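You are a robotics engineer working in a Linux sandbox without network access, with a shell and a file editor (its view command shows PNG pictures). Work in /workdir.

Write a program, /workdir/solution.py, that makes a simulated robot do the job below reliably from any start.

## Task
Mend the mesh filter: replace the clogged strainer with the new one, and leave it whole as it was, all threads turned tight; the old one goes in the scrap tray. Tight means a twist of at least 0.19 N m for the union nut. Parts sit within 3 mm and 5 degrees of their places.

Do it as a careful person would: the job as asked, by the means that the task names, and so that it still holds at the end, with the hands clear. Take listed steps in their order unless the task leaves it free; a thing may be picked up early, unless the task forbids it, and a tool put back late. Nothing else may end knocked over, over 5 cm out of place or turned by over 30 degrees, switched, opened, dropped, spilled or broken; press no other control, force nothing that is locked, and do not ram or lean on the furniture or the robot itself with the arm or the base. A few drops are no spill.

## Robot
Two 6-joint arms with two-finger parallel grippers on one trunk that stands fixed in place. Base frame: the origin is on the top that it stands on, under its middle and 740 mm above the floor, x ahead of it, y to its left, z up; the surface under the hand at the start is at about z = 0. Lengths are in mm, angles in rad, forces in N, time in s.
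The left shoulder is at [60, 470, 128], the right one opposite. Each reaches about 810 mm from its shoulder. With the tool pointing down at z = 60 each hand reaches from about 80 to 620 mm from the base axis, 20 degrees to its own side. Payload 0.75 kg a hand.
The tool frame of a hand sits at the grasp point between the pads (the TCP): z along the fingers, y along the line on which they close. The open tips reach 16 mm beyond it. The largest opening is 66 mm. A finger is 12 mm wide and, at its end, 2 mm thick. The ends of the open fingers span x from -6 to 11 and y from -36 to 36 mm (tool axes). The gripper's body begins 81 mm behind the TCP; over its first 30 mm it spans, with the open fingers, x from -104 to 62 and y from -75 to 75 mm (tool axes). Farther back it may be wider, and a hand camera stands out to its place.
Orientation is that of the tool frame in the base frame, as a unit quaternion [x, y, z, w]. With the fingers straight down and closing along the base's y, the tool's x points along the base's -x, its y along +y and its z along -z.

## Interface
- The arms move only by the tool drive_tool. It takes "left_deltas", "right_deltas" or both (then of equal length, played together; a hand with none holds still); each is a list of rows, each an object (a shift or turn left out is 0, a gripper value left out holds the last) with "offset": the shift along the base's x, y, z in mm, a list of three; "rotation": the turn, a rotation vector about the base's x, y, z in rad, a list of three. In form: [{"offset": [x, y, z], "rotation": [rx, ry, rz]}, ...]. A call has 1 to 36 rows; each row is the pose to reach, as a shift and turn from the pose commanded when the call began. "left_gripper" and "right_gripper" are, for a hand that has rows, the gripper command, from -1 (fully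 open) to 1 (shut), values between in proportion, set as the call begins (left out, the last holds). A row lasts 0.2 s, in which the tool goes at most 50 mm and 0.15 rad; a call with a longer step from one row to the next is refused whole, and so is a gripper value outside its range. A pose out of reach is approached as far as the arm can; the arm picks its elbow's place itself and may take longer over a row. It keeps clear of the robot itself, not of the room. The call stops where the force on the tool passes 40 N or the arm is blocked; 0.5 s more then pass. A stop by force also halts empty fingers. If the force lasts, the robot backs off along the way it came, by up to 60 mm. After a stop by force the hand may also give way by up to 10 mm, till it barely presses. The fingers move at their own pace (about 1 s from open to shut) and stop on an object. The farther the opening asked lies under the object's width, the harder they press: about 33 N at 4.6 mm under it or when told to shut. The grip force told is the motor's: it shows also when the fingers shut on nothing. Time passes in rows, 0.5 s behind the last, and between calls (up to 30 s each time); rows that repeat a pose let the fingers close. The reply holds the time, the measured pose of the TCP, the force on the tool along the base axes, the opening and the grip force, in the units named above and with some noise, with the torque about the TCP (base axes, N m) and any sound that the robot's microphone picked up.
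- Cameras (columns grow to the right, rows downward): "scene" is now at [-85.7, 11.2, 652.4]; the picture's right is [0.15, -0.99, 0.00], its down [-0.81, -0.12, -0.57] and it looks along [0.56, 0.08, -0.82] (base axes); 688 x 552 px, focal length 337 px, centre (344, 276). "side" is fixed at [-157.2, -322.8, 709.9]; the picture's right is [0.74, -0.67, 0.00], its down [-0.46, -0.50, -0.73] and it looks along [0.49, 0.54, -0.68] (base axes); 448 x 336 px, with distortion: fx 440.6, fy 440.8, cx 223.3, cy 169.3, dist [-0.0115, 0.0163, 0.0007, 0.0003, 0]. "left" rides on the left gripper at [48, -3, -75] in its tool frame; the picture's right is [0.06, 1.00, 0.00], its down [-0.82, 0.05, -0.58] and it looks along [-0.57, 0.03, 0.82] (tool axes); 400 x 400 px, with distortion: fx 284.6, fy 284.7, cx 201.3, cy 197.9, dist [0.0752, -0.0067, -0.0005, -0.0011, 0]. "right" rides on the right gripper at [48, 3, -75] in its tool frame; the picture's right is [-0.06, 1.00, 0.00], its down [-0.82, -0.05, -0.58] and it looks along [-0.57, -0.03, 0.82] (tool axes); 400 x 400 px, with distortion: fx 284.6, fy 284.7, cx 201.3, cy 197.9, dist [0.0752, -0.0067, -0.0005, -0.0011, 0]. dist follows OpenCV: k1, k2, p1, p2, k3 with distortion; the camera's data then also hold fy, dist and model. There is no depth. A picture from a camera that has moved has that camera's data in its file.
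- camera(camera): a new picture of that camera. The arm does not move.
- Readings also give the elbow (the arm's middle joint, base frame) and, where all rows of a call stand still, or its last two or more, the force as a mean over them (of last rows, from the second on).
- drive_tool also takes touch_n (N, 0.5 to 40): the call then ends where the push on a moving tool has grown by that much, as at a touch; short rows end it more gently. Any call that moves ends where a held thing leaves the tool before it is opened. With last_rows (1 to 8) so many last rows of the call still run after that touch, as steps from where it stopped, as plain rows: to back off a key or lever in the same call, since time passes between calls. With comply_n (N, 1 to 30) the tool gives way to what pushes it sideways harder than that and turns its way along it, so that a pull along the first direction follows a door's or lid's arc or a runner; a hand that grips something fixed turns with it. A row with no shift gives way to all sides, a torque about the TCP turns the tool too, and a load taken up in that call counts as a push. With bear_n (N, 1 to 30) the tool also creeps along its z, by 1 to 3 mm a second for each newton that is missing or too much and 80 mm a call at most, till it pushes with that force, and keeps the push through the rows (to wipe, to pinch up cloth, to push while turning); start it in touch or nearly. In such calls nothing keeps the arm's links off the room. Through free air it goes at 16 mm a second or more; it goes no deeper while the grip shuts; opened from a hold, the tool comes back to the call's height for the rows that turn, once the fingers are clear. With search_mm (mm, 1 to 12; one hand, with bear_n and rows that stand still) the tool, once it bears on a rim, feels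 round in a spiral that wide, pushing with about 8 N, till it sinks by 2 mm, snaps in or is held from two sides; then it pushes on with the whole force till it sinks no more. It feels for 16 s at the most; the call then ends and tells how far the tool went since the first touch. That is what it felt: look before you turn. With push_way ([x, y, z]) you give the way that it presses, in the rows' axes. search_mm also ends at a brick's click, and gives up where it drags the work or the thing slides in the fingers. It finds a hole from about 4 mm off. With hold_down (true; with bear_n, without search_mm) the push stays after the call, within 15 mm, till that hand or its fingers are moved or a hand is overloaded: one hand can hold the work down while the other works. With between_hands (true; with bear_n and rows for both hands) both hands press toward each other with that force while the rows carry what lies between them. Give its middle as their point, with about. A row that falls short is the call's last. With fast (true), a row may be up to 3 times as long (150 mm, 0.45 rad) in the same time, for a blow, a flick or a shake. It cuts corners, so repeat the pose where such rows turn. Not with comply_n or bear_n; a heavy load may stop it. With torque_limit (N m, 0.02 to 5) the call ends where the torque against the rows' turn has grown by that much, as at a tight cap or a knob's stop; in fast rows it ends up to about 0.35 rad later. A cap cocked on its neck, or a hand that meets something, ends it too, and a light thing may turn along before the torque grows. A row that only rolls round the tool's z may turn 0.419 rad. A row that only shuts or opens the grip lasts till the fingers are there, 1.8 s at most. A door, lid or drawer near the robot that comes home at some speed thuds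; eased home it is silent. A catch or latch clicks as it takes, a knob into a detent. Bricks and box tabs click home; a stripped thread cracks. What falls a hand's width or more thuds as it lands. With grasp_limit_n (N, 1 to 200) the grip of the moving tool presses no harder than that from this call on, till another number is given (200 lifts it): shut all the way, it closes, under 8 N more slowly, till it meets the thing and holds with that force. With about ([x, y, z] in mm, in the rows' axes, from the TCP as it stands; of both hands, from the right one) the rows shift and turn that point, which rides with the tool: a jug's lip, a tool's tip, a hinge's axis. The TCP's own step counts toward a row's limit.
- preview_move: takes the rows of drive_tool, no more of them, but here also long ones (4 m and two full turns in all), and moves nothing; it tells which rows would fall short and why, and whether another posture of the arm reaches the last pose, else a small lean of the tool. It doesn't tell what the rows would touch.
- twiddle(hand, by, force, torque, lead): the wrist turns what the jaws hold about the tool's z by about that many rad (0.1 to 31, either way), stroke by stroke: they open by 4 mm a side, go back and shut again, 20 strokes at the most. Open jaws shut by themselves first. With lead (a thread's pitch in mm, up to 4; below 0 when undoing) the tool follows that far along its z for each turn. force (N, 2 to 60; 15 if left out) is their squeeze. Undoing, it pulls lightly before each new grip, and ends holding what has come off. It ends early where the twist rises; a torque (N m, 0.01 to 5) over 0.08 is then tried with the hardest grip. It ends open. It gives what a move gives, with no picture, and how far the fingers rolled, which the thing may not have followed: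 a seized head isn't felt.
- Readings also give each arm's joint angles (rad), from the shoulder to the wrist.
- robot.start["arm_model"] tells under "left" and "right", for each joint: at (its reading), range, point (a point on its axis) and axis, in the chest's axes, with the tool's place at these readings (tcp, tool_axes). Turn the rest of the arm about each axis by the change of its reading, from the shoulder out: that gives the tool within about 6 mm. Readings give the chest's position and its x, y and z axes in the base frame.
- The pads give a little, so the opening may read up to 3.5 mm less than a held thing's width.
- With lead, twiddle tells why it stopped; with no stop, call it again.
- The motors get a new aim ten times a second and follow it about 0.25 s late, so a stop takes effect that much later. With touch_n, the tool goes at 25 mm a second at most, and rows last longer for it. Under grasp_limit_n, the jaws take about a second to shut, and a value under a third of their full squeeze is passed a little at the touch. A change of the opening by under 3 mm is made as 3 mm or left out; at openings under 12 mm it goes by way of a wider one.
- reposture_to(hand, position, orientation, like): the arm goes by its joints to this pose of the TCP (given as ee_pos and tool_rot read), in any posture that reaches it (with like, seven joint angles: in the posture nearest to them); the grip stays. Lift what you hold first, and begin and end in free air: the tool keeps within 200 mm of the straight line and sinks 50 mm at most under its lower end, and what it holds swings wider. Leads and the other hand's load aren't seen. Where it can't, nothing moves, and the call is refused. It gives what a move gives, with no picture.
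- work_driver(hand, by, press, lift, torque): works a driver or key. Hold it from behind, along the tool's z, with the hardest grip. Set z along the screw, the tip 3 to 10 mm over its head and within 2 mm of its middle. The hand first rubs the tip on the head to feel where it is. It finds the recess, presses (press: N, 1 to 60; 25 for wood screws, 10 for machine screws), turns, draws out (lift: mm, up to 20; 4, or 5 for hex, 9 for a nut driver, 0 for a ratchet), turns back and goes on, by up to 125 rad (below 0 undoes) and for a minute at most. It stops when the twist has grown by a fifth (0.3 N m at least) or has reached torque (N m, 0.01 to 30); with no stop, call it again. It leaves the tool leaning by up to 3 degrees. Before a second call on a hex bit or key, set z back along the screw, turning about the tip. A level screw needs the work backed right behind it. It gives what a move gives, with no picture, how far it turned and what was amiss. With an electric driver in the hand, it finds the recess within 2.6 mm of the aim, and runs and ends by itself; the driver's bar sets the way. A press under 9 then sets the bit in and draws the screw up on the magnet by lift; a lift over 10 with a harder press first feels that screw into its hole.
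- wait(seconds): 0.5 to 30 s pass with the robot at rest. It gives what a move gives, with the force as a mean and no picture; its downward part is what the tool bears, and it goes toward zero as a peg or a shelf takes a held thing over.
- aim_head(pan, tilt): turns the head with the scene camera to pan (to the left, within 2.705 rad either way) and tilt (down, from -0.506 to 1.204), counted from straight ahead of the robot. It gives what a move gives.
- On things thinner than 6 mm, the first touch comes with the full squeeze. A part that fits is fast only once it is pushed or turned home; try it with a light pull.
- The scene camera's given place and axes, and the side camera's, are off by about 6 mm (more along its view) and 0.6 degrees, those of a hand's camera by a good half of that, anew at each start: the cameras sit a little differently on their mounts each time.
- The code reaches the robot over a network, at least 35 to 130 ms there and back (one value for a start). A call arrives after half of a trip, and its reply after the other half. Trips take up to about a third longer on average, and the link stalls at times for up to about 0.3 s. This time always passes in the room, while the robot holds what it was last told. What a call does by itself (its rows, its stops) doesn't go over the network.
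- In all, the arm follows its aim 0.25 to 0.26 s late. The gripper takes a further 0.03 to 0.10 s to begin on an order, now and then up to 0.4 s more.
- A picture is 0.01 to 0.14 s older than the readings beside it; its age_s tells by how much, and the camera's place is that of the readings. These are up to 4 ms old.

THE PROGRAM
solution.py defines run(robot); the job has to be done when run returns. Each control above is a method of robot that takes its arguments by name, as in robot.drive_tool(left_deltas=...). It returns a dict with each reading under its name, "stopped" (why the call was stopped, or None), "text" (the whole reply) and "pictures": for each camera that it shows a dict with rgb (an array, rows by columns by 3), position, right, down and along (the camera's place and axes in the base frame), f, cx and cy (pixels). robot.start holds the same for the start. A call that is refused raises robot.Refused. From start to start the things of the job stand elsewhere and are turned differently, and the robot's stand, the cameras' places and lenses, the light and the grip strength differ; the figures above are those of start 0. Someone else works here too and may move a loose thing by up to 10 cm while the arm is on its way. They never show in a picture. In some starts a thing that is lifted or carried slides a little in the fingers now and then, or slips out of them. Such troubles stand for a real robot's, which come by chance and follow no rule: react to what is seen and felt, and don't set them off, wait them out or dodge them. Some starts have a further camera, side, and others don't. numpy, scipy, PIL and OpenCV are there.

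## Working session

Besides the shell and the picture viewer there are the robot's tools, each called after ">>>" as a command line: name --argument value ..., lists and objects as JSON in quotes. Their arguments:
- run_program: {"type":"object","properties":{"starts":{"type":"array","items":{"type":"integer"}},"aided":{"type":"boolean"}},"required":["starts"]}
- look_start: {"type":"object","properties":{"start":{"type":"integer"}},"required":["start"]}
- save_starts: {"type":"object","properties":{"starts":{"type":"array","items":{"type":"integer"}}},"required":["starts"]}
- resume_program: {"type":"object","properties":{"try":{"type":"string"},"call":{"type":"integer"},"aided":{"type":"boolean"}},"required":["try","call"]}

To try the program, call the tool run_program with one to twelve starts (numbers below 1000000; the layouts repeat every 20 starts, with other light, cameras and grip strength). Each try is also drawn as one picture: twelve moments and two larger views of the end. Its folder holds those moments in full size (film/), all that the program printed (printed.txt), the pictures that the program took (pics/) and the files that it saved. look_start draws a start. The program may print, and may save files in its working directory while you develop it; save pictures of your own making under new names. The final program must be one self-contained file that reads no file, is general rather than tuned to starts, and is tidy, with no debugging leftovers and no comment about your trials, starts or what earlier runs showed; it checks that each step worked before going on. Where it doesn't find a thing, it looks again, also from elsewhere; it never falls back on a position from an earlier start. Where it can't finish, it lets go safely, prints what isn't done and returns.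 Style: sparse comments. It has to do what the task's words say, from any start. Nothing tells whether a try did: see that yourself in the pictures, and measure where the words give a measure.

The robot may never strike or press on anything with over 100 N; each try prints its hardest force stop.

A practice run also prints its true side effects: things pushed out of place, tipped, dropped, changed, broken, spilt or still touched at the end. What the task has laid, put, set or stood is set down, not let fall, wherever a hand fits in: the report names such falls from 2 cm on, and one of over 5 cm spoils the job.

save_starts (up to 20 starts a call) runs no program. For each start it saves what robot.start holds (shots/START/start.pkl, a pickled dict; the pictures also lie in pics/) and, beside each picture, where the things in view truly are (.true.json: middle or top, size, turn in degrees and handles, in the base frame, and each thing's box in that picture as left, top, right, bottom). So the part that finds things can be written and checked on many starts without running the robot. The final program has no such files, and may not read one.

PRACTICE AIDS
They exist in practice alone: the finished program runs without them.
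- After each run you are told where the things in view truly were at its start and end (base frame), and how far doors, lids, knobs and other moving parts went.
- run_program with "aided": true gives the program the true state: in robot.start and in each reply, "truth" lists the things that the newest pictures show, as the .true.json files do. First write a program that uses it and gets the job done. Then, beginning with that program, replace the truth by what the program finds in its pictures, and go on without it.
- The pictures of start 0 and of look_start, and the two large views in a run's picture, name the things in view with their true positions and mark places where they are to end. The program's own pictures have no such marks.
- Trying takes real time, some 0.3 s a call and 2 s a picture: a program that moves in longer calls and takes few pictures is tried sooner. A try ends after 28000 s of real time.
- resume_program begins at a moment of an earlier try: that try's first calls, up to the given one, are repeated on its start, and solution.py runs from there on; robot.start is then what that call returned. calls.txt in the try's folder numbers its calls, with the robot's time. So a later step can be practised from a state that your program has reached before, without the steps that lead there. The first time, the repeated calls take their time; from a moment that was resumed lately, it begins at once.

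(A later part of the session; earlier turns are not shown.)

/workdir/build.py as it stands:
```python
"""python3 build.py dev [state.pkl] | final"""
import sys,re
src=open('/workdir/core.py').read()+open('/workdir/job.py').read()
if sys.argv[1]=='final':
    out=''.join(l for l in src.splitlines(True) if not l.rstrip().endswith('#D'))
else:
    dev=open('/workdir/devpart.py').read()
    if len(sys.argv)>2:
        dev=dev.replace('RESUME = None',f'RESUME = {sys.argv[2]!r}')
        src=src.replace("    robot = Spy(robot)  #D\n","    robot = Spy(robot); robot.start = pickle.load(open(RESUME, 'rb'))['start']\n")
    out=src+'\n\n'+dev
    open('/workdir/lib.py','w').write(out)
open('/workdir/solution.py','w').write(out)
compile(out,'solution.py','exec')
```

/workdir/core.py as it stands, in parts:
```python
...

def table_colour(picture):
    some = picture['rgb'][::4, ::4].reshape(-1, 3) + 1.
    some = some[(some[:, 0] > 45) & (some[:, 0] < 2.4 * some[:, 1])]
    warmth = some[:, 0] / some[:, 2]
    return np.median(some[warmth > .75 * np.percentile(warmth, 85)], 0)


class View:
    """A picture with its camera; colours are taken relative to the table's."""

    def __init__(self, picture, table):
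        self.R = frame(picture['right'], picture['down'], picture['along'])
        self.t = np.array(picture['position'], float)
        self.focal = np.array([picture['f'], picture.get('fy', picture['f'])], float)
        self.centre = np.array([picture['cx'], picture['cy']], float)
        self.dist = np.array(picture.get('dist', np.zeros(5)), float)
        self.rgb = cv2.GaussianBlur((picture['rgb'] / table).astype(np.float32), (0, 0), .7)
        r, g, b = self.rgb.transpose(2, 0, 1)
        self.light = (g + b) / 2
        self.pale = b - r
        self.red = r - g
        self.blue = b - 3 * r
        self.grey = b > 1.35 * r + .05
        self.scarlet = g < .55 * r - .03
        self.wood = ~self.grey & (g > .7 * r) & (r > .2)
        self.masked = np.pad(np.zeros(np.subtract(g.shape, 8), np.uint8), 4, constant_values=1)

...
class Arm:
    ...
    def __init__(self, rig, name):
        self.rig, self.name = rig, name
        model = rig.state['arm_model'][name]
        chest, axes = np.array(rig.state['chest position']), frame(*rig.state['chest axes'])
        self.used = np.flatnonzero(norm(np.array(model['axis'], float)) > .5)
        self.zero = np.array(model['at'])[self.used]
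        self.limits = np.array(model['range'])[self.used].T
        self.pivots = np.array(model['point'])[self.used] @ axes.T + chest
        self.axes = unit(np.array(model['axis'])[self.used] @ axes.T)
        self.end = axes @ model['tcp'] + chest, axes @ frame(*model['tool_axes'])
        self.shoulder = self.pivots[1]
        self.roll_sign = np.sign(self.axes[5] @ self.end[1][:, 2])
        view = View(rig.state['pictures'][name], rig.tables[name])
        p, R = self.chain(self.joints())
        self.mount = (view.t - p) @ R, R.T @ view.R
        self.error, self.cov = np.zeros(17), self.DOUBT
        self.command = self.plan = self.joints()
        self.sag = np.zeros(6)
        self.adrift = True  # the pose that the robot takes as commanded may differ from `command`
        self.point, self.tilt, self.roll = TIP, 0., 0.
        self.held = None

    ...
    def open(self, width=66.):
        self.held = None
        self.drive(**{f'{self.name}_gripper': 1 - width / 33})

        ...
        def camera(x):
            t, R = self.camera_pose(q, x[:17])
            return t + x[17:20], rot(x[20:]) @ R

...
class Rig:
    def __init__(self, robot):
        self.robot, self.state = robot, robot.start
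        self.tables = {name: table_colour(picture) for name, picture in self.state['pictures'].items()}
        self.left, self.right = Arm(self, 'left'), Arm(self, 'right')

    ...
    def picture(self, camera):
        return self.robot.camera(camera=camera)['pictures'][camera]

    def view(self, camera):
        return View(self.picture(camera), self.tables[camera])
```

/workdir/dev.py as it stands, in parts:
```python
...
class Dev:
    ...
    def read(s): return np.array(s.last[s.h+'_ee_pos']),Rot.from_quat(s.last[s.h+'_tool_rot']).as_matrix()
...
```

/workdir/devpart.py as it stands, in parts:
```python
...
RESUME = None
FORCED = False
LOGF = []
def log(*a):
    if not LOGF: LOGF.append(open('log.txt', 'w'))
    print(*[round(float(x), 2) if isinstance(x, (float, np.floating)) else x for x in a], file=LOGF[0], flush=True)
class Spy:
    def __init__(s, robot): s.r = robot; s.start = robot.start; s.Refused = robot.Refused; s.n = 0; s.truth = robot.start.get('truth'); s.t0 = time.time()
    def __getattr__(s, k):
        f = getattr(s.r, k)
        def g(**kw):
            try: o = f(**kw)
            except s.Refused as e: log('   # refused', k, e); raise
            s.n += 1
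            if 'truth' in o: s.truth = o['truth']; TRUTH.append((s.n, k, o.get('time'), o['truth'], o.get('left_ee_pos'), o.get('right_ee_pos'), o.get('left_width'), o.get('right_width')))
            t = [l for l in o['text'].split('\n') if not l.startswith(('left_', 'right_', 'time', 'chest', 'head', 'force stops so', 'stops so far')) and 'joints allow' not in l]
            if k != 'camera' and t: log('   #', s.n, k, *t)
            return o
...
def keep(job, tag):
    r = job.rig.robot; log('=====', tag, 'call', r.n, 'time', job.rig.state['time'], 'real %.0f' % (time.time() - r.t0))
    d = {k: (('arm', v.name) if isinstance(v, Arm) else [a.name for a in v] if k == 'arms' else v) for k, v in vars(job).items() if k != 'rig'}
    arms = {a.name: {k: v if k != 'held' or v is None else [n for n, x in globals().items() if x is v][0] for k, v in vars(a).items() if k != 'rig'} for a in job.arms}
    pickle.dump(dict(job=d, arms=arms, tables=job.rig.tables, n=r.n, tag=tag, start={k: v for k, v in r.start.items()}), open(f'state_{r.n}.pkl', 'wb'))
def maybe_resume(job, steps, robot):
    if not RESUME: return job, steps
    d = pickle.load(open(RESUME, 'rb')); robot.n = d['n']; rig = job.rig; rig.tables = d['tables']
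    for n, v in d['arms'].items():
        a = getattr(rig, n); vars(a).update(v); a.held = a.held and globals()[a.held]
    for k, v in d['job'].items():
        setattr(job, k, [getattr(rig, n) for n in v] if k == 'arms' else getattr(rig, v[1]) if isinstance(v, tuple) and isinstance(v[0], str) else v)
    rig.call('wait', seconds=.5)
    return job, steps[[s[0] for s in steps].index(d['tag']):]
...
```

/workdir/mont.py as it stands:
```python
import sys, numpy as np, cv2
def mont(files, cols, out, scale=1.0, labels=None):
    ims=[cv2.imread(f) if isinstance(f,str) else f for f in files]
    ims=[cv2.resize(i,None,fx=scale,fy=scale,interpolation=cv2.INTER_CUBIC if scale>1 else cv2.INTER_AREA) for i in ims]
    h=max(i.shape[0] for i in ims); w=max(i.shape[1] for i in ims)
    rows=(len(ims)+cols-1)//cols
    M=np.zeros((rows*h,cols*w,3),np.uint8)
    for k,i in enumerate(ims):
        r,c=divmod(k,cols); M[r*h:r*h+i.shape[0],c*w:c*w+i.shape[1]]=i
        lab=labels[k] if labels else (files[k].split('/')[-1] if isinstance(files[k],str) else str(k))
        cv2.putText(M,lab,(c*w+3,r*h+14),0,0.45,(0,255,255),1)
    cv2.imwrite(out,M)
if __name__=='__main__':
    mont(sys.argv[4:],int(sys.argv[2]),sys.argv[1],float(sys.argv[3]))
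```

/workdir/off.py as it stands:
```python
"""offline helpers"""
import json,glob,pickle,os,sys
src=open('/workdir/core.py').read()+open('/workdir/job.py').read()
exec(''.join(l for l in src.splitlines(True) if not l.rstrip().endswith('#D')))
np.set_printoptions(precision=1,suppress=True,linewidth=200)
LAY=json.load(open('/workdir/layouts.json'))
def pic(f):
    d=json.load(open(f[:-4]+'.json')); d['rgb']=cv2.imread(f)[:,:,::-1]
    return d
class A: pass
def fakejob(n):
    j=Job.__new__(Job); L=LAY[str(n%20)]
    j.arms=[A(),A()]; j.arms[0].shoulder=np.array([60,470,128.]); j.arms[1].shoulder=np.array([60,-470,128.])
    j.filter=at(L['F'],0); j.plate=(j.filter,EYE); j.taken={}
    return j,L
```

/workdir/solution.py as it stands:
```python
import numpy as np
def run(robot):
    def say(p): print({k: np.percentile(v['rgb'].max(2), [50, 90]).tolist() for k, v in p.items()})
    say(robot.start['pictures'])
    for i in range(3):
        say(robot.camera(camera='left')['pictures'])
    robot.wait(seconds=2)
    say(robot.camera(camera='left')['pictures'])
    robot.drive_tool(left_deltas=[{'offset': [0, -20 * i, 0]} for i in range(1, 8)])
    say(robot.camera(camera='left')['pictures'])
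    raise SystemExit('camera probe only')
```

```bash
cd /workdir && cp solution_final_v2.py solution.py && ls runs/032_start305248/pics | tr '\n' ' ' && python3 - <<'E'
import cv2,glob,numpy as np
fs=sorted(glob.glob('runs/032_start305248/pics/*left.png'))
ims=[cv2.imread(f).astype(float) for f in fs]
print([ (i[20:100,120:250].mean((0,1))).round(1).tolist() for i in ims])
print('noise',(ims[1]-ims[2]*ims[1].mean()/ims[2].mean())[20:100,120:250].std((0,1))/1.41)
r=[cv2.imread(f).astype(float) for f in sorted(glob.glob('runs/029_start608/pics/000_left.png'))]
print(r[0][20:100,120:250].mean((0,1)))
cv2.imwrite('v/c.png',np.hstack([np.clip(ims[1]*7,0,255),np.clip(ims[-1]*7,0,255),r[0]]).astype(np.uint8))
E
```

```text
000_left.json 000_left.png 000_right.json 000_right.png 000_scene.json 000_scene.png 000_side.json 000_side.png 001_left.json 001_left.png 002_left.json 002_left.png 003_left.json 003_left.png 005_left.json 005_left.png 007_left.json 007_left.png [[4.9, 11.0, 17.8], [4.7, 10.5, 17.2], [5.5, 12.1, 19.2], [4.3, 9.6, 16.1], [4.6, 10.3, 16.9], [4.2, 9.4, 16.0]]
noise [0.72797055 0.73235271 0.73286825]
[ 61.88298077  90.91730769 125.93653846]
```

View /workdir/v/c.png

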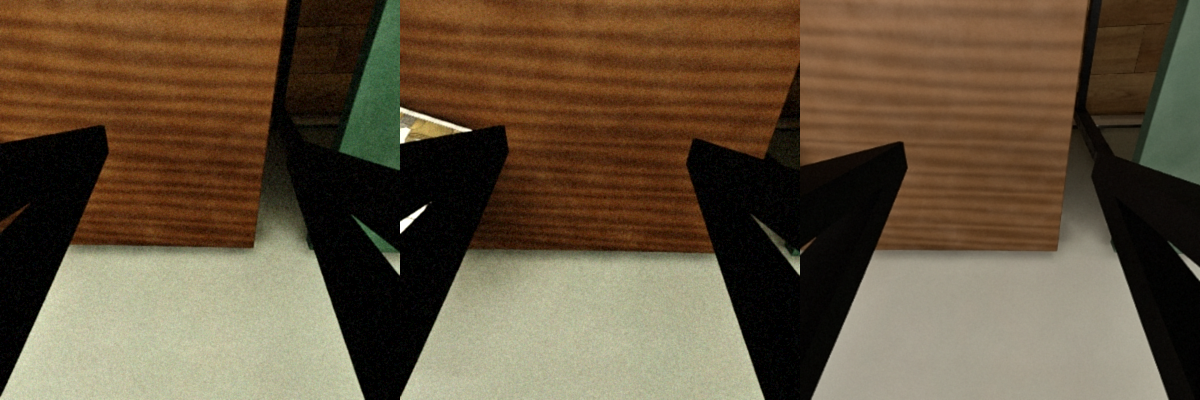

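>>> save_starts --starts '[1000,1001,1002,1003,1004,1005,1006,1007,1008,1009,1010,1011,1012,1013,1014,1015,1016,1017,1018,1019]'

```text
shots/1000: start.pkl, pics/000_scene.true.json, pics/000_right.true.json, pics/000_left.true.json, pics/000_side.true.json
shots/1001: start.pkl, pics/000_scene.true.json, pics/000_right.true.json, pics/000_left.true.json, pics/000_side.true.json
shots/1002: start.pkl, pics/000_scene.true.json, pics/000_right.true.json, pics/000_left.true.json, pics/000_side.true.json
shots/1003: start.pkl, pics/000_scene.true.json, pics/000_right.true.json, pics/000_left.true.json, pics/000_side.true.json
shots/1004: start.pkl, pics/000_scene.true.json, pics/000_right.true.json, pics/000_left.true.json, pics/000_side.true.json
shots/1005: start.pkl, pics/000_scene.true.json, pics/000_right.true.json, pics/000_left.true.json, pics/000_side.true.json
shots/1006: start.pkl, pics/000_scene.true.json, pics/000_right.true.json, pics/000_left.true.json, pics/000_side.true.json
shots/1007: start.pkl, pics/000_scene.true.json, pics/000_right.true.json, pics/000_left.true.json, pics/000_side.true.json
shots/1008: start.pkl, pics/000_scene.true.json, pics/000_right.true.json, pics/000_left.true.json, pics/000_side.true.json
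shots/1009: start.pkl, pics/000_scene.true.json, pics/000_right.true.json, pics/000_left.true.json, pics/000_side.true.json
shots/1010: start.pkl, pics/000_scene.true.json, pics/000_right.true.json, pics/000_left.true.json, pics/000_side.true.json
shots/1011: start.pkl, pics/000_scene.true.json, pics/000_right.true.json, pics/000_left.true.json, pics/000_side.true.json
shots/1012: start.pkl, pics/000_scene.true.json, pics/000_right.true.json, pics/000_left.true.json, pics/000_side.true.json
shots/1013: start.pkl, pics/000_scene.true.json, pics/000_right.true.json, pics/000_left.true.json, pics/000_side.true.json
shots/1014: start.pkl, pics/000_scene.true.json, pics/000_right.true.json, pics/000_left.true.json, pics/000_side.true.json
shots/1015: start.pkl, pics/000_scene.true.json, pics/000_right.true.json, pics/000_left.true.json, pics/000_side.true.json
shots/1016: start.pkl, pics/000_scene.true.json, pics/000_right.true.json, pics/000_left.true.json, pics/000_side.true.json
shots/1017: start.pkl, pics/000_scene.true.json, pics/000_right.true.json, pics/000_left.true.json, pics/000_side.true.json
shots/1018: start.pkl, pics/000_scene.true.json, pics/000_right.true.json, pics/000_left.true.json, pics/000_side.true.json
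shots/1019: start.pkl, pics/000_scene.true.json, pics/000_right.true.json, pics/000_left.true.json, pics/000_side.true.json
```

>>> save_starts --starts '[1020,1021,1022,1023,1024,1025,1026,1027,1028,1029,1030,1031,1032,1033,1034,1035,1036,1037,1038,1039]'

```text
shots/1020: start.pkl, pics/000_scene.true.json, pics/000_right.true.json, pics/000_left.true.json, pics/000_side.true.json
shots/1021: start.pkl, pics/000_scene.true.json, pics/000_right.true.json, pics/000_left.true.json, pics/000_side.true.json
shots/1022: start.pkl, pics/000_scene.true.json, pics/000_right.true.json, pics/000_left.true.json, pics/000_side.true.json
shots/1023: start.pkl, pics/000_scene.true.json, pics/000_right.true.json, pics/000_left.true.json, pics/000_side.true.json
shots/1024: start.pkl, pics/000_scene.true.json, pics/000_right.true.json, pics/000_left.true.json, pics/000_side.true.json
shots/1025: start.pkl, pics/000_scene.true.json, pics/000_right.true.json, pics/000_left.true.json, pics/000_side.true.json
shots/1026: start.pkl, pics/000_scene.true.json, pics/000_right.true.json, pics/000_left.true.json, pics/000_side.true.json
shots/1027: start.pkl, pics/000_scene.true.json, pics/000_right.true.json, pics/000_left.true.json, pics/000_side.true.json
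shots/1028: start.pkl, pics/000_scene.true.json, pics/000_right.true.json, pics/000_left.true.json, pics/000_side.true.json
shots/1029: start.pkl, pics/000_scene.true.json, pics/000_right.true.json, pics/000_left.true.json, pics/000_side.true.json
shots/1030: start.pkl, pics/000_scene.true.json, pics/000_right.true.json, pics/000_left.true.json, pics/000_side.true.json
shots/1031: start.pkl, pics/000_scene.true.json, pics/000_right.true.json, pics/000_left.true.json, pics/000_side.true.json
shots/1032: start.pkl, pics/000_scene.true.json, pics/000_right.true.json, pics/000_left.true.json, pics/000_side.true.json
shots/1033: start.pkl, pics/000_scene.true.json, pics/000_right.true.json, pics/000_left.true.json, pics/000_side.true.json
shots/1034: start.pkl, pics/000_scene.true.json, pics/000_right.true.json, pics/000_left.true.json, pics/000_side.true.json
shots/1035: start.pkl, pics/000_scene.true.json, pics/000_right.true.json, pics/000_left.true.json, pics/000_side.true.json
shots/1036: start.pkl, pics/000_scene.true.json, pics/000_right.true.json, pics/000_left.true.json, pics/000_side.true.json
shots/1037: start.pkl, pics/000_scene.true.json, pics/000_right.true.json, pics/000_left.true.json, pics/000_side.true.json
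shots/1038: start.pkl, pics/000_scene.true.json, pics/000_right.true.json, pics/000_left.true.json, pics/000_side.true.json
shots/1039: start.pkl, pics/000_scene.true.json, pics/000_right.true.json, pics/000_left.true.json, pics/000_side.true.json
```

>>> save_starts --starts '[1040,1041,1042,1043,1044,1045,1046,1047,1048,1049,1050,1051,1052,1053,1054,1055,1056,1057,1058,1059]'

```text
shots/1040: start.pkl, pics/000_scene.true.json, pics/000_right.true.json, pics/000_left.true.json, pics/000_side.true.json
shots/1041: start.pkl, pics/000_scene.true.json, pics/000_right.true.json, pics/000_left.true.json, pics/000_side.true.json
shots/1042: start.pkl, pics/000_scene.true.json, pics/000_right.true.json, pics/000_left.true.json, pics/000_side.true.json
shots/1043: start.pkl, pics/000_scene.true.json, pics/000_right.true.json, pics/000_left.true.json, pics/000_side.true.json
shots/1044: start.pkl, pics/000_scene.true.json, pics/000_right.true.json, pics/000_left.true.json, pics/000_side.true.json
shots/1045: start.pkl, pics/000_scene.true.json, pics/000_right.true.json, pics/000_left.true.json, pics/000_side.true.json
shots/1046: start.pkl, pics/000_scene.true.json, pics/000_right.true.json, pics/000_left.true.json, pics/000_side.true.json
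shots/1047: start.pkl, pics/000_scene.true.json, pics/000_right.true.json, pics/000_left.true.json, pics/000_side.true.json
shots/1048: start.pkl, pics/000_scene.true.json, pics/000_right.true.json, pics/000_left.true.json, pics/000_side.true.json
shots/1049: start.pkl, pics/000_scene.true.json, pics/000_right.true.json, pics/000_left.true.json, pics/000_side.true.json
shots/1050: start.pkl, pics/000_scene.true.json, pics/000_right.true.json, pics/000_left.true.json, pics/000_side.true.json
shots/1051: start.pkl, pics/000_scene.true.json, pics/000_right.true.json, pics/000_left.true.json, pics/000_side.true.json
shots/1052: start.pkl, pics/000_scene.true.json, pics/000_right.true.json, pics/000_left.true.json, pics/000_side.true.json
shots/1053: start.pkl, pics/000_scene.true.json, pics/000_right.true.json, pics/000_left.true.json, pics/000_side.true.json
shots/1054: start.pkl, pics/000_scene.true.json, pics/000_right.true.json, pics/000_left.true.json, pics/000_side.true.json
shots/1055: start.pkl, pics/000_scene.true.json, pics/000_right.true.json, pics/000_left.true.json, pics/000_side.true.json
shots/1056: start.pkl, pics/000_scene.true.json, pics/000_right.true.json, pics/000_left.true.json, pics/000_side.true.json
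shots/1057: start.pkl, pics/000_scene.true.json, pics/000_right.true.json, pics/000_left.true.json, pics/000_side.true.json
shots/1058: start.pkl, pics/000_scene.true.json, pics/000_right.true.json, pics/000_left.true.json, pics/000_side.true.json
shots/1059: start.pkl, pics/000_scene.true.json, pics/000_right.true.json, pics/000_left.true.json, pics/000_side.true.json
```

>>> save_starts --starts '[1060,1061,1062,1063,1064,1065,1066,1067,1068,1069,1070,1071,1072,1073,1074,1075,1076,1077,1078,1079]'

```text
shots/1060: start.pkl, pics/000_scene.true.json, pics/000_right.true.json, pics/000_left.true.json, pics/000_side.true.json
shots/1061: start.pkl, pics/000_scene.true.json, pics/000_right.true.json, pics/000_left.true.json, pics/000_side.true.json
shots/1062: start.pkl, pics/000_scene.true.json, pics/000_right.true.json, pics/000_left.true.json, pics/000_side.true.json
shots/1063: start.pkl, pics/000_scene.true.json, pics/000_right.true.json, pics/000_left.true.json, pics/000_side.true.json
shots/1064: start.pkl, pics/000_scene.true.json, pics/000_right.true.json, pics/000_left.true.json, pics/000_side.true.json
shots/1065: start.pkl, pics/000_scene.true.json, pics/000_right.true.json, pics/000_left.true.json, pics/000_side.true.json
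shots/1066: start.pkl, pics/000_scene.true.json, pics/000_right.true.json, pics/000_left.true.json, pics/000_side.true.json
shots/1067: start.pkl, pics/000_scene.true.json, pics/000_right.true.json, pics/000_left.true.json, pics/000_side.true.json
shots/1068: start.pkl, pics/000_scene.true.json, pics/000_right.true.json, pics/000_left.true.json, pics/000_side.true.json
shots/1069: start.pkl, pics/000_scene.true.json, pics/000_right.true.json, pics/000_left.true.json, pics/000_side.true.json
shots/1070: start.pkl, pics/000_scene.true.json, pics/000_right.true.json, pics/000_left.true.json, pics/000_side.true.json
shots/1071: start.pkl, pics/000_scene.true.json, pics/000_right.true.json, pics/000_left.true.json, pics/000_side.true.json
shots/1072: start.pkl, pics/000_scene.true.json, pics/000_right.true.json, pics/000_left.true.json, pics/000_side.true.json
shots/1073: start.pkl, pics/000_scene.true.json, pics/000_right.true.json, pics/000_left.true.json, pics/000_side.true.json
shots/1074: start.pkl, pics/000_scene.true.json, pics/000_right.true.json, pics/000_left.true.json, pics/000_side.true.json
shots/1075: start.pkl, pics/000_scene.true.json, pics/000_right.true.json, pics/000_left.true.json, pics/000_side.true.json
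shots/1076: start.pkl, pics/000_scene.true.json, pics/000_right.true.json, pics/000_left.true.json, pics/000_side.true.json
shots/1077: start.pkl, pics/000_scene.true.json, pics/000_right.true.json, pics/000_left.true.json, pics/000_side.true.json
shots/1078: start.pkl, pics/000_scene.true.json, pics/000_right.true.json, pics/000_left.true.json, pics/000_side.true.json
shots/1079: start.pkl, pics/000_scene.true.json, pics/000_right.true.json, pics/000_left.true.json, pics/000_side.true.json
```

>>> save_starts --starts '[1080,1081,1082,1083,1084,1085,1086,1087,1088,1089,1090,1091,1092,1093,1094,1095,1096,1097,1098,1099]'

```text
shots/1080: start.pkl, pics/000_scene.true.json, pics/000_right.true.json, pics/000_left.true.json, pics/000_side.true.json
shots/1081: start.pkl, pics/000_scene.true.json, pics/000_right.true.json, pics/000_left.true.json, pics/000_side.true.json
shots/1082: start.pkl, pics/000_scene.true.json, pics/000_right.true.json, pics/000_left.true.json, pics/000_side.true.json
shots/1083: start.pkl, pics/000_scene.true.json, pics/000_right.true.json, pics/000_left.true.json, pics/000_side.true.json
shots/1084: start.pkl, pics/000_scene.true.json, pics/000_right.true.json, pics/000_left.true.json, pics/000_side.true.json
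shots/1085: start.pkl, pics/000_scene.true.json, pics/000_right.true.json, pics/000_left.true.json, pics/000_side.true.json
shots/1086: start.pkl, pics/000_scene.true.json, pics/000_right.true.json, pics/000_left.true.json, pics/000_side.true.json
shots/1087: start.pkl, pics/000_scene.true.json, pics/000_right.true.json, pics/000_left.true.json, pics/000_side.true.json
shots/1088: start.pkl, pics/000_scene.true.json, pics/000_right.true.json, pics/000_left.true.json, pics/000_side.true.json
shots/1089: start.pkl, pics/000_scene.true.json, pics/000_right.true.json, pics/000_left.true.json, pics/000_side.true.json
shots/1090: start.pkl, pics/000_scene.true.json, pics/000_right.true.json, pics/000_left.true.json, pics/000_side.true.json
shots/1091: start.pkl, pics/000_scene.true.json, pics/000_right.true.json, pics/000_left.true.json, pics/000_side.true.json
shots/1092: start.pkl, pics/000_scene.true.json, pics/000_right.true.json, pics/000_left.true.json, pics/000_side.true.json
shots/1093: start.pkl, pics/000_scene.true.json, pics/000_right.true.json, pics/000_left.true.json, pics/000_side.true.json
shots/1094: start.pkl, pics/000_scene.true.json, pics/000_right.true.json, pics/000_left.true.json, pics/000_side.true.json
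shots/1095: start.pkl, pics/000_scene.true.json, pics/000_right.true.json, pics/000_left.true.json, pics/000_side.true.json
shots/1096: start.pkl, pics/000_scene.true.json, pics/000_right.true.json, pics/000_left.true.json, pics/000_side.true.json
shots/1097: start.pkl, pics/000_scene.true.json, pics/000_right.true.json, pics/000_left.true.json, pics/000_side.true.json
shots/1098: start.pkl, pics/000_scene.true.json, pics/000_right.true.json, pics/000_left.true.json, pics/000_side.true.json
shots/1099: start.pkl, pics/000_scene.true.json, pics/000_right.true.json, pics/000_left.true.json, pics/000_side.true.json
```

```bash
cd /workdir && cat > t27.py <<'E'
import cv2,glob,numpy as np,collections,sys
from mont import mont
D=collections.defaultdict(list)
for f in sorted(glob.glob('shots/1???/pics/*.png')):
    im=cv2.imread(f); g=im.max(2)
    D[f.split('_')[-1][:-4]].append((float(np.percentile(g,90)),float(np.median(g)),float(cv2.Laplacian(cv2.GaussianBlur(g,(0,0),1),cv2.CV_32F).std()/ (g.std()+1)),float((im.min(2)>248).mean()),f))
sel=[]
for k,v in D.items():
    print(k,len(v))
    for name,key in (('dark',lambda x:x[0]),('bright',lambda x:-x[1]),('blur',lambda x:x[2]),('clip',lambda x:-x[3])):
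        s=sorted(v,key=key)[:4]; print('  ',name,[(round(abs(key(x)),3),x[4][6:10]) for x in s]); sel.append(s[0][4])
mont([cv2.resize(cv2.imread(f),(330,270)) for f in sel],4,'v/c.png',labels=[f[6:10]+f.split('_')[-1] for f in sel])
E
python3 t27.py
```

```text
left 100
   dark [(148.0, '1001'), (150.0, '1016'), (156.0, '1075'), (157.0, '1068')]
   bright [(181.0, '1060'), (180.0, '1022'), (162.0, '1000'), (161.0, '1026')]
   blur [(0.044, '1065'), (0.044, '1014'), (0.045, '1055'), (0.045, '1036')]
   clip [(0.255, '1060'), (0.16, '1022'), (0.002, '1071'), (0.001, '1067')]
right 100
   dark [(150.0, '1052'), (153.0, '1068'), (158.0, '1091'), (168.0, '1038')]
   bright [(175.0, '1025'), (174.0, '1089'), (172.0, '1069'), (172.0, '1081')]
   blur [(0.047, '1012'), (0.05, '1091'), (0.054, '1008'), (0.057, '1052')]
   clip [(0.181, '1069'), (0.165, '1005'), (0.1, '1046'), (0.013, '1016')]
scene 100
   dark [(158.0, '1057'), (169.0, '1067'), (169.0, '1092'), (169.0, '1098')]
   bright [(178.0, '1008'), (177.0, '1099'), (171.0, '1031'), (171.0, '1063')]
   blur [(0.095, '1091'), (0.1, '1060'), (0.103, '1056'), (0.103, '1042')]
   clip [(0.029, '1031'), (0.028, '1081'), (0.015, '1025'), (0.011, '1000')]
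side 100
   dark [(142.0, '1033'), (149.0, '1074'), (162.0, '1093'), (165.0, '1007')]
   bright [(172.0, '1088'), (171.0, '1000'), (170.0, '1015'), (168.0, '1022')]
   blur [(0.112, '1007'), (0.115, '1079'), (0.115, '1002'), (0.116, '1068')]
   clip [(0.064, '1000'), (0.027, '1008'), (0.025, '1043'), (0.023, '1095')]
```

```bash
cd /workdir && cp core.py core_v7.py && cp job.py job_v7.py && grep -n "tables\|table_colour\|table)" core.py job.py devpart.py && python3 - <<'E'
def rep(s,a,b):
    assert s.count(a)==1,(a,s.count(a)); return s.replace(a,b)
s=open('core.py').read()
s=rep(s,'''def table_colour(picture):
    some = picture['rgb'][::4, ::4].reshape(-1, 3) + 1.
    some = some[(some[:, 0] > 45) & (some[:, 0] < 2.4 * some[:, 1])]
    warmth = some[:, 0] / some[:, 2]
    return np.median(some[warmth > .75 * np.percentile(warmth, 85)], 0)
''','''class Palette:
    """Turns one camera's pixels into colours relative to the table's, and makes up for underexposure."""

    def __init__(self, picture):
        top = np.percentile(picture['rgb'].max(2), 90)
        self.dim = top < 90
        self.levels = self.curve = np.arange(256.)
        if self.dim:
            light = np.where(self.levels > 10, ((self.levels + 14) / 269) ** 2.4, self.levels / 3295)
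            self.curve = np.interp(light * light[170] / light[int(top) + 1], light, self.levels)
        self.table = 1.
        some = self.colours(picture)[::4, ::4].reshape(-1, 3) + 1
        some = some[(some[:, 0] >= min(45, some[:, 0].max())) & (some[:, 0] < 2.4 * some[:, 1])]
        warmth = some[:, 0] / some[:, 2]
        self.table = np.median(some[warmth > .75 * np.percentile(warmth, 85)], 0)

    def colours(self, picture):
        soft = cv2.GaussianBlur(picture['rgb'].astype(np.float32), (0, 0), .7)
        return (np.interp(soft, self.levels, self.curve) / self.table).astype(np.float32)
''')
s=rep(s,'''    """A picture with its camera; colours are taken relative to the table's."""

    def __init__(self, picture, table):''','''    """A picture with its camera."""

    def __init__(self, picture, palette):''')
s=rep(s,"        self.rgb = cv2.GaussianBlur((picture['rgb'] / table).astype(np.float32), (0, 0), .7)\n","        self.rgb = palette.colours(picture)\n")
s=s.replace("rig.tables[","rig.palettes[")
s=rep(s,"self.tables = {name: table_colour(picture) for","self.palettes = {name: Palette(picture) for")
s=rep(s,"self.tables[camera]","self.palettes[camera]")
s=rep(s,'''        return self.robot.camera(camera=camera)['pictures'][camera]
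''','''        """A new picture; from a dim camera, the mean of several."""
        count = 4 if self.palettes[camera].dim else 1
        pictures = [self.robot.camera(camera=camera)['pictures'][camera] for _ in range(count)]
        return {**pictures[-1], 'rgb': np.mean([picture['rgb'] for picture in pictures], 0)}
''')
open('core.py','w').write(s)
s=open('job.py').read(); s=s.replace("rig.tables","rig.palettes"); open('job.py','w').write(s)
s=open('devpart.py').read()
s=s.replace("tables=job.rig.tables, ","").replace("; rig.tables = d['tables']","").replace("FORCED = False\n","DARKEN = True\n")
s=s.replace("s.t0 = time.time()\n","""s.t0 = time.time(); s.pick(); s.darken(s.start)
    def pick(s):
        k = int(s.start['pictures']['scene']['rgb'].sum()) % 3
        s.dark = [('scene', 'side'), ('left', 'right'), ('scene', 'side', 'left', 'right')][k] if DARKEN and np.percentile(s.start['pictures']['left']['rgb'], 90) > 60 else ()
        log('darkened', s.dark, s.start['pictures']['left']['rgb'].dtype)
    def darken(s, o):
        for k, p in o.get('pictures', {}).items():
            if k in s.dark:
                v = np.arange(256.); light = np.where(v > 10, ((v + 14) / 269) ** 2.4, v / 3295)
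                d = np.interp(light[p['rgb']] / 35 * np.random.uniform(.9, 1.1), light, v)
                p['rgb'] = np.clip(np.rint(d + np.random.normal(0, .67, d.shape)), 0, 255).astype(np.uint8)
""",1)
s=s.replace("            s.n += 1\n","            s.n += 1\n            if k == 'camera': s.darken(o)\n")
open('devpart.py','w').write(s)
E
python3 build.py dev && python3 - <<'E'
import os; os.chdir('/workdir')
from off import *
import importlib.util
old={}; exec(''.join(l for l in open('core_v7.py').read().splitlines(True) if not l.rstrip().endswith('#D')),old)
d=[]
for f in sorted(glob.glob('shots/10[0-2]?/pics/*.png')):
    p=pic(f); d.append(Palette(p).table/old['table_colour'](p))
d=np.array(d); np.set_printoptions(precision=3); print(d.min(0),d.max(0),d.mean(0))
p=pic('runs/032_start305248/pics/001_left.png'); P=Palette(p); print(P.dim,P.table, Palette(pic('runs/032_start305248/pics/000_right.png')).table)
p['rgb']=p['rgb']*0; print(Palette(p).table)
E
```

```text
core.py:138:def table_colour(picture):
core.py:148:    def __init__(self, picture, table):
core.py:154:        self.rgb = cv2.GaussianBlur((picture['rgb'] / table).astype(np.float32), (0, 0), .7)
core.py:313:        view = View(rig.state['pictures'][name], rig.tables[name])
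core.py:551:        view = View(picture, self.rig.tables[self.name])
core.py:615:        self.tables = {name: table_colour(picture) for name, picture in self.state['pictures'].items()}
core.py:626:        return View(self.picture(camera), self.tables[camera])
job.py:57:        if 'side' in self.rig.tables:
devpart.py:39:    pickle.dump(dict(job=d, arms=arms, tables=job.rig.tables, n=r.n, tag=tag, start={k: v for k, v in r.start.items()}), open(f'state_{r.n}.pkl', 'wb'))
devpart.py:42:    d = pickle.load(open(RESUME, 'rb')); robot.n = d['n']; rig = job.rig; rig.tables = d['tables']
[0.991 0.987 0.984] [1.007 1.008 1.012] [0.999 0.999 0.999]
True [110.592  81.984  52.456] [109.975  77.303  47.323]
[1. 1. 1.]
```

```bash
cd /workdir && python3 - <<'E'
s=open('core.py').read()
a='''        self.table = 1.
        some = self.colours(picture)[::4, ::4].reshape(-1, 3) + 1
'''
assert a in s
s=s.replace(a,'''        some = np.interp(picture['rgb'][::4, ::4], self.levels, self.curve).reshape(-1, 3) + 1
''')
open('core.py','w').write(s)
E
python3 build.py dev && python3 - <<'E'
from off import *
p=pic('runs/032_start305248/pics/001_left.png'); P=Palette(p); print(P.dim,P.table)
E
```

```text
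True [111.1  80.7  49.2]
```

>>> run_program --starts '[305248,1060,1022,1069,1005,1091,1057,1012,1018,1014,1033,1016]' --aided true

```text
start 305248: the program ran to its end; ended at 504 s after 335 calls; force stops 0; side effects: none; picture: runs/038_start305248/film.png
truly, at the start (base frame, mm): new strainer middle [261.0, -362.0, 31.0], turned 15.0 degrees; swirl plug middle [280.0, -150.0, 117.0], turned -90.0 degrees; filter bowl middle [280.0, -150.0, 103.0], turned -90.0 degrees; light guard sleeve middle [280.0, -150.0, 99.0], turned -90.0 degrees; union nut middle [280.0, -150.0, 57.0], turned -90.0 degrees; sieve scrap top [202.0, 108.0, 4.0], turned -87.0 degrees; filter leaflet middle [523.0, -76.0, 133.0], turned -109.0 degrees
truly, at the end (base frame, mm): new strainer middle [280.0, -150.0, 81.0], turned 44.0 degrees; swirl plug middle [280.0, -151.0, 117.0], turned -88.0 degrees; filter bowl middle [279.0, -150.0, 103.0], turned -94.0 degrees; light guard sleeve middle [280.0, -150.0, 99.0], turned -170.0 degrees; union nut middle [280.0, -150.0, 57.0], turned -175.0 degrees; clogged strainer middle [199.0, 110.0, 17.0], turned 22.0 degrees; sieve scrap top [202.0, 108.0, 4.0], turned -87.0 degrees; scrap tray middle [202.0, 108.0, 15.0], turned -87.0 degrees; filter leaflet middle [523.0, -76.0, 133.0], turned -109.0 degrees

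start 1060: the program ran to its end; ended at 491 s after 317 calls; force stops 0; side effects: none; picture: runs/038_start1060/film.png
truly, at the start (base frame, mm): new strainer middle [319.0, -149.0, 31.0], turned -41.0 degrees; swirl plug middle [330.0, 0.0, 117.0], turned -90.0 degrees; filter bowl middle [330.0, 0.0, 103.0], turned -90.0 degrees; light guard sleeve middle [330.0, 0.0, 99.0], turned -90.0 degrees; union nut middle [330.0, 0.0, 57.0], turned -90.0 degrees; sieve scrap top [289.0, 256.0, 4.0], turned -100.0 degrees; scrap tray middle [289.0, 256.0, 15.0], turned -100.0 degrees; filter leaflet middle [535.0, 89.0, 133.0], turned -89.0 degrees
truly, at the end (base frame, mm): new strainer middle [330.0, 0.0, 81.0], turned -32.0 degrees; swirl plug middle [330.0, 0.0, 117.0], turned -89.0 degrees; filter bowl middle [330.0, 0.0, 103.0], turned -34.0 degrees; light guard sleeve middle [330.0, 0.0, 99.0], turned 177.0 degrees; union nut middle [330.0, 0.0, 57.0], turned 176.0 degrees; clogged strainer middle [290.0, 264.0, 17.0], turned -134.0 degrees; sieve scrap top [289.0, 256.0, 4.0], turned -100.0 degrees; scrap tray middle [289.0, 256.0, 15.0], turned -100.0 degrees; filter leaflet middle [535.0, 89.0, 133.0], turned -89.0 degrees

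start 1022: the program ran to its end; ended at 534 s after 361 calls; force stops 0; side effects: none; picture: runs/038_start1022/film.png
truly, at the start (base frame, mm): new strainer middle [261.0, -160.0, 31.0], turned 100.0 degrees; swirl plug middle [330.0, 0.0, 117.0], turned -90.0 degrees; filter bowl middle [330.0, 0.0, 103.0], turned -90.0 degrees; light guard sleeve middle [330.0, 0.0, 99.0], turned -90.0 degrees; union nut middle [330.0, 0.0, 57.0], turned -90.0 degrees; sieve scrap top [361.0, 263.0, 4.0], turned -64.0 degrees; scrap tray middle [361.0, 263.0, 15.0], turned -64.0 degrees; filter leaflet middle [605.0, -8.0, 133.0], turned -96.0 degrees
truly, at the end (base frame, mm): new strainer middle [330.0, 0.0, 81.0], turned 104.0 degrees; swirl plug middle [330.0, 0.0, 117.0], turned -89.0 degrees; filter bowl middle [330.0, 0.0, 103.0], turned 109.0 degrees; light guard sleeve middle [330.0, 0.0, 99.0], turned 77.0 degrees; union nut middle [330.0, 0.0, 57.0], turned 73.0 degrees; clogged strainer middle [363.0, 261.0, 17.0], turned -126.0 degrees; sieve scrap top [361.0, 263.0, 4.0], turned -64.0 degrees; scrap tray middle [361.0, 263.0, 15.0], turned -64.0 degrees
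Trouble (set the bowl aside): the bowl slipped out of the fingers.

start 1069: the program ran to its end; ended at 473 s after 419 calls; force stops 0; side effects: none; picture: runs/038_start1069/film.png
truly, at the start (base frame, mm): new strainer middle [388.0, -136.0, 31.0], turned -50.0 degrees; swirl plug middle [280.0, -150.0, 117.0], turned -90.0 degrees; filter bowl middle [280.0, -150.0, 103.0], turned -90.0 degrees; light guard sleeve middle [280.0, -150.0, 99.0], turned -90.0 degrees; union nut middle [280.0, -150.0, 57.0], turned -90.0 degrees; clogged strainer middle [280.0, -150.0, 81.0], turned -90.0 degrees; sieve scrap top [198.0, 124.0, 4.0], turned -96.0 degrees; filter leaflet middle [563.0, -136.0, 133.0], turned -89.0 degrees
truly, at the end (base frame, mm): new strainer middle [280.0, -150.0, 81.0], turned -40.0 degrees; swirl plug middle [280.0, -150.0, 117.0], turned -90.0 degrees; filter bowl middle [280.0, -150.0, 103.0], turned 46.0 degrees; light guard sleeve middle [280.0, -150.0, 99.0], turned -166.0 degrees; union nut middle [280.0, -150.0, 57.0], turned -169.0 degrees; clogged strainer middle [197.0, 124.0, 17.0], turned -159.0 degrees; sieve scrap top [198.0, 124.0, 4.0], turned -96.0 degrees; scrap tray middle [198.0, 124.0, 15.0], turned -96.0 degrees; filter leaflet middle [563.0, -136.0, 133.0], turned -89.0 degrees

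start 1005: the program ran to its end; ended at 522 s after 457 calls; force stops 0; side effects: none; picture: runs/038_start1005/film.png
truly, at the start (base frame, mm): new strainer middle [62.0, -125.0, 31.0], turned -17.0 degrees; swirl plug middle [230.0, -100.0, 117.0], turned -90.0 degrees; filter bowl middle [230.0, -100.0, 103.0], turned -90.0 degrees; light guard sleeve middle [230.0, -100.0, 99.0], turned -90.0 degrees; union nut middle [230.0, -100.0, 57.0], turned -90.0 degrees; sieve scrap top [104.0, 156.0, 4.0], turned -58.0 degrees; filter leaflet middle [403.0, -31.0, 133.0], turned -88.0 degrees
truly, at the end (base frame, mm): new strainer middle [230.0, -100.0, 81.0], turned -41.0 degrees; swirl plug middle [230.0, -100.0, 117.0], turned -88.0 degrees; filter bowl middle [230.0, -100.0, 103.0], turned -103.0 degrees; light guard sleeve middle [230.0, -100.0, 99.0], turned -163.0 degrees; union nut middle [230.0, -100.0, 57.0], turned -165.0 degrees; clogged strainer middle [101.0, 152.0, 17.0], turned 8.0 degrees; sieve scrap top [104.0, 156.0, 4.0], turned -58.0 degrees; scrap tray middle [104.0, 156.0, 15.0], turned -58.0 degrees; filter leaflet middle [403.0, -31.0, 133.0], turned -88.0 degrees
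Trouble (set the bowl aside): the bowl slipped out of the fingers.

start 1091: the program ran to its end; ended at 542 s after 453 calls; force stops 1, the hardest at 40 N; side effects: none; picture: runs/038_start1091/film.png
truly, at the start (base frame, mm): new strainer middle [418.0, -203.0, 31.0], turned -58.0 degrees; swirl plug middle [330.0, 50.0, 117.0], turned -90.0 degrees; filter bowl middle [330.0, 50.0, 103.0], turned -90.0 degrees; light guard sleeve middle [330.0, 50.0, 99.0], turned -90.0 degrees; union nut middle [330.0, 50.0, 57.0], turned -90.0 degrees; sieve scrap top [208.0, 317.0, 4.0], turned -123.0 degrees; scrap tray middle [208.0, 317.0, 15.0], turned -123.0 degrees; filter leaflet middle [561.0, 61.0, 133.0], turned -88.0 degrees
truly, at the end (base frame, mm): new strainer middle [330.0, 50.0, 81.0], turned -31.0 degrees; swirl plug middle [330.0, 50.0, 117.0], turned -87.0 degrees; filter bowl middle [330.0, 50.0, 103.0], turned -64.0 degrees; light guard sleeve middle [330.0, 51.0, 99.0], turned -162.0 degrees; union nut middle [330.0, 50.0, 57.0], turned -163.0 degrees; clogged strainer middle [209.0, 312.0, 17.0], turned -136.0 degrees; sieve scrap top [207.0, 316.0, 4.0], turned -123.0 degrees; scrap tray middle [207.0, 316.0, 15.0], turned -123.0 degrees; filter leaflet middle [561.0, 61.0, 133.0], turned -88.0 degrees
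Trouble (plug the new strainer): the plug does not go home.

start 1057: the program ran to its end; ended at 259 s after 200 calls; force stops 0; side effects: sieve old is still touched; picture: runs/038_start1057/film.png
truly, at the start (base frame, mm): new strainer middle [246.0, -28.0, 31.0], turned 64.0 degrees; swirl plug middle [180.0, -100.0, 117.0], turned -90.0 degrees; filter bowl middle [180.0, -100.0, 103.0], turned -90.0 degrees; light guard sleeve middle [180.0, -100.0, 99.0], turned -90.0 degrees; union nut middle [180.0, -100.0, 57.0], turned -90.0 degrees; sieve scrap top [148.0, 149.0, 4.0], turned -81.0 degrees; filter leaflet middle [480.0, -120.0, 133.0], turned -90.0 degrees; scrap tray middle [148.0, 149.0, 15.0], turned -81.0 degrees
truly, at the end (base frame, mm): new strainer middle [246.0, -28.0, 31.0], turned 64.0 degrees; swirl plug middle [88.0, -170.0, 13.0], turned -81.0 degrees; filter bowl middle [130.0, -242.0, 53.0], turned -117.0 degrees; light guard sleeve middle [130.0, -242.0, 51.0], turned -170.0 degrees; union nut middle [130.0, -242.0, 9.0], turned -170.0 degrees; clogged strainer middle [133.0, 220.0, 231.0], turned -150.0 degrees; sieve scrap top [148.0, 149.0, 4.0], turned -81.0 degrees; scrap tray middle [148.0, 149.0, 15.0], turned -81.0 degrees; filter leaflet middle [480.0, -120.0, 133.0], turned -90.0 degrees
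Trouble (lay the clogged strainer in the tray): row 5 steps farther than a row can; nothing moved.
Trouble (lay the clogged strainer in the tray): row 1 steps farther than a row can; nothing moved.
Trouble (lay the clogged strainer in the tray): row 1 steps farther than a row can; nothing moved.
Trouble (lay the clogged strainer in the tray): row 1 steps farther than a row can; nothing moved.
Not done: lay the clogged strainer in the tray; plug the new strainer; seat the new strainer; put the bowl back; tighten the union nut

start 1012: the program ran to its end; ended at 492 s after 335 calls; force stops 0; side effects: none; picture: runs/038_start1012/film.png
truly, at the start (base frame, mm): new strainer middle [312.0, 17.0, 31.0], turned 171.0 degrees; swirl plug middle [180.0, 0.0, 117.0], turned -90.0 degrees; filter bowl middle [180.0, 0.0, 103.0], turned -90.0 degrees; light guard sleeve middle [180.0, 0.0, 99.0], turned -90.0 degrees; union nut middle [180.0, 0.0, 57.0], turned -90.0 degrees; sieve scrap top [274.0, 278.0, 4.0], turned -86.0 degrees; scrap tray middle [274.0, 278.0, 15.0], turned -86.0 degrees; filter leaflet middle [495.0, 77.0, 133.0], turned -88.0 degrees
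truly, at the end (base frame, mm): new strainer middle [180.0, 0.0, 81.0], turned -177.0 degrees; swirl plug middle [180.0, -1.0, 117.0], turned -92.0 degrees; filter bowl middle [180.0, -1.0, 103.0], turned -121.0 degrees; light guard sleeve middle [180.0, 0.0, 99.0], turned -166.0 degrees; union nut middle [180.0, 0.0, 57.0], turned -168.0 degrees; clogged strainer middle [272.0, 282.0, 17.0], turned 51.0 degrees; sieve scrap top [274.0, 278.0, 4.0], turned -86.0 degrees; scrap tray middle [274.0, 278.0, 15.0], turned -86.0 degrees; filter leaflet middle [495.0, 77.0, 133.0], turned -88.0 degrees

start 1018: the program ran to its end; ended at 608 s after 478 calls; force stops 0; side effects: none; picture: runs/038_start1018/film.png
truly, at the start (base frame, mm): new strainer middle [314.0, -85.0, 31.0], turned -152.0 degrees; swirl plug middle [330.0, 50.0, 117.0], turned -90.0 degrees; filter bowl middle [330.0, 50.0, 103.0], turned -90.0 degrees; light guard sleeve middle [330.0, 50.0, 99.0], turned -90.0 degrees; union nut middle [330.0, 50.0, 57.0], turned -90.0 degrees; sieve scrap top [403.0, 301.0, 4.0], turned -91.0 degrees; scrap tray middle [403.0, 301.0, 15.0], turned -91.0 degrees; filter leaflet middle [562.0, -46.0, 133.0], turned -100.0 degrees
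truly, at the end (base frame, mm): new strainer middle [330.0, 50.0, 81.0], turned -146.0 degrees; swirl plug middle [330.0, 50.0, 117.0], turned -88.0 degrees; filter bowl middle [330.0, 50.0, 103.0], turned -85.0 degrees; light guard sleeve middle [330.0, 50.0, 99.0], turned 14.0 degrees; union nut middle [330.0, 50.0, 57.0], turned 17.0 degrees; clogged strainer middle [408.0, 306.0, 17.0], turned -116.0 degrees; sieve scrap top [403.0, 301.0, 4.0], turned -91.0 degrees; scrap tray middle [403.0, 301.0, 15.0], turned -91.0 degrees

start 1014: the program ran to its end; ended at 504 s after 343 calls; force stops 0; side effects: none; picture: runs/038_start1014/film.png
truly, at the start (base frame, mm): new strainer middle [243.0, -260.0, 31.0], turned -42.0 degrees; swirl plug middle [230.0, -50.0, 117.0], turned -90.0 degrees; filter bowl middle [230.0, -50.0, 103.0], turned -90.0 degrees; light guard sleeve middle [230.0, -50.0, 99.0], turned -90.0 degrees; union nut middle [230.0, -50.0, 57.0], turned -90.0 degrees; sieve scrap top [100.0, 184.0, 4.0], turned -57.0 degrees; filter leaflet middle [486.0, -47.0, 133.0], turned -107.0 degrees
truly, at the end (base frame, mm): new strainer middle [230.0, -50.0, 81.0], turned -20.0 degrees; swirl plug middle [230.0, -51.0, 117.0], turned -88.0 degrees; filter bowl middle [230.0, -51.0, 103.0], turned -116.0 degrees; light guard sleeve middle [230.0, -50.0, 99.0], turned -162.0 degrees; union nut middle [230.0, -50.0, 57.0], turned -162.0 degrees; clogged strainer middle [99.0, 177.0, 17.0], turned 9.0 degrees; sieve scrap top [100.0, 184.0, 4.0], turned -57.0 degrees; scrap tray middle [100.0, 184.0, 15.0], turned -57.0 degrees; filter leaflet middle [486.0, -47.0, 133.0], turned -107.0 degrees

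start 1033: the program ran to its end; ended at 462 s after 378 calls; force stops 0; side effects: none; picture: runs/038_start1033/film.png
truly, at the start (base frame, mm): new strainer middle [267.0, -240.0, 31.0], turned -95.0 degrees; swirl plug middle [230.0, -100.0, 117.0], turned -90.0 degrees; filter bowl middle [230.0, -100.0, 103.0], turned -90.0 degrees; light guard sleeve middle [230.0, -100.0, 99.0], turned -90.0 degrees; union nut middle [230.0, -100.0, 57.0], turned -90.0 degrees; sieve scrap top [270.0, 171.0, 4.0], turned -94.0 degrees; filter leaflet middle [484.0, -211.0, 133.0], turned -75.0 degrees; scrap tray middle [270.0, 171.0, 15.0], turned -94.0 degrees
truly, at the end (base frame, mm): new strainer middle [230.0, -100.0, 81.0], turned -77.0 degrees; swirl plug middle [230.0, -100.0, 117.0], turned -82.0 degrees; filter bowl middle [229.0, -100.0, 103.0], turned -51.0 degrees; light guard sleeve middle [230.0, -100.0, 99.0], turned 176.0 degrees; union nut middle [230.0, -100.0, 57.0], turned -162.0 degrees; clogged strainer middle [267.0, 171.0, 17.0], turned 35.0 degrees; sieve scrap top [268.0, 170.0, 4.0], turned -94.0 degrees; filter leaflet middle [484.0, -211.0, 133.0], turned -75.0 degrees; scrap tray middle [268.0, 170.0, 15.0], turned -94.0 degrees

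start 1016: the program ran to its end; ended at 491 s after 409 calls; force stops 0; side effects: none; picture: runs/038_start1016/film.png
truly, at the start (base frame, mm): new strainer middle [324.0, -217.0, 31.0], turned 100.0 degrees; swirl plug middle [330.0, -100.0, 117.0], turned -90.0 degrees; filter bowl middle [330.0, -100.0, 103.0], turned -90.0 degrees; light guard sleeve middle [330.0, -100.0, 99.0], turned -90.0 degrees; union nut middle [330.0, -100.0, 57.0], turned -90.0 degrees; sieve scrap top [187.0, 87.0, 4.0], turned -56.0 degrees; filter leaflet middle [573.0, -162.0, 133.0], turned -88.0 degrees; scrap tray middle [187.0, 87.0, 15.0], turned -56.0 degrees
truly, at the end (base frame, mm): new strainer middle [330.0, -100.0, 81.0], turned 109.0 degrees; swirl plug middle [330.0, -101.0, 117.0], turned -92.0 degrees; filter bowl middle [329.0, -100.0, 103.0], turned -5.0 degrees; light guard sleeve middle [329.0, -100.0, 99.0], turned 141.0 degrees; union nut middle [330.0, -100.0, 57.0], turned 153.0 degrees; clogged strainer middle [178.0, 90.0, 17.0], turned 16.0 degrees; sieve scrap top [188.0, 87.0, 4.0], turned -56.0 degrees; filter leaflet middle [573.0, -162.0, 133.0], turned -88.0 degrees; scrap tray middle [188.0, 87.0, 15.0], turned -56.0 degrees
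```

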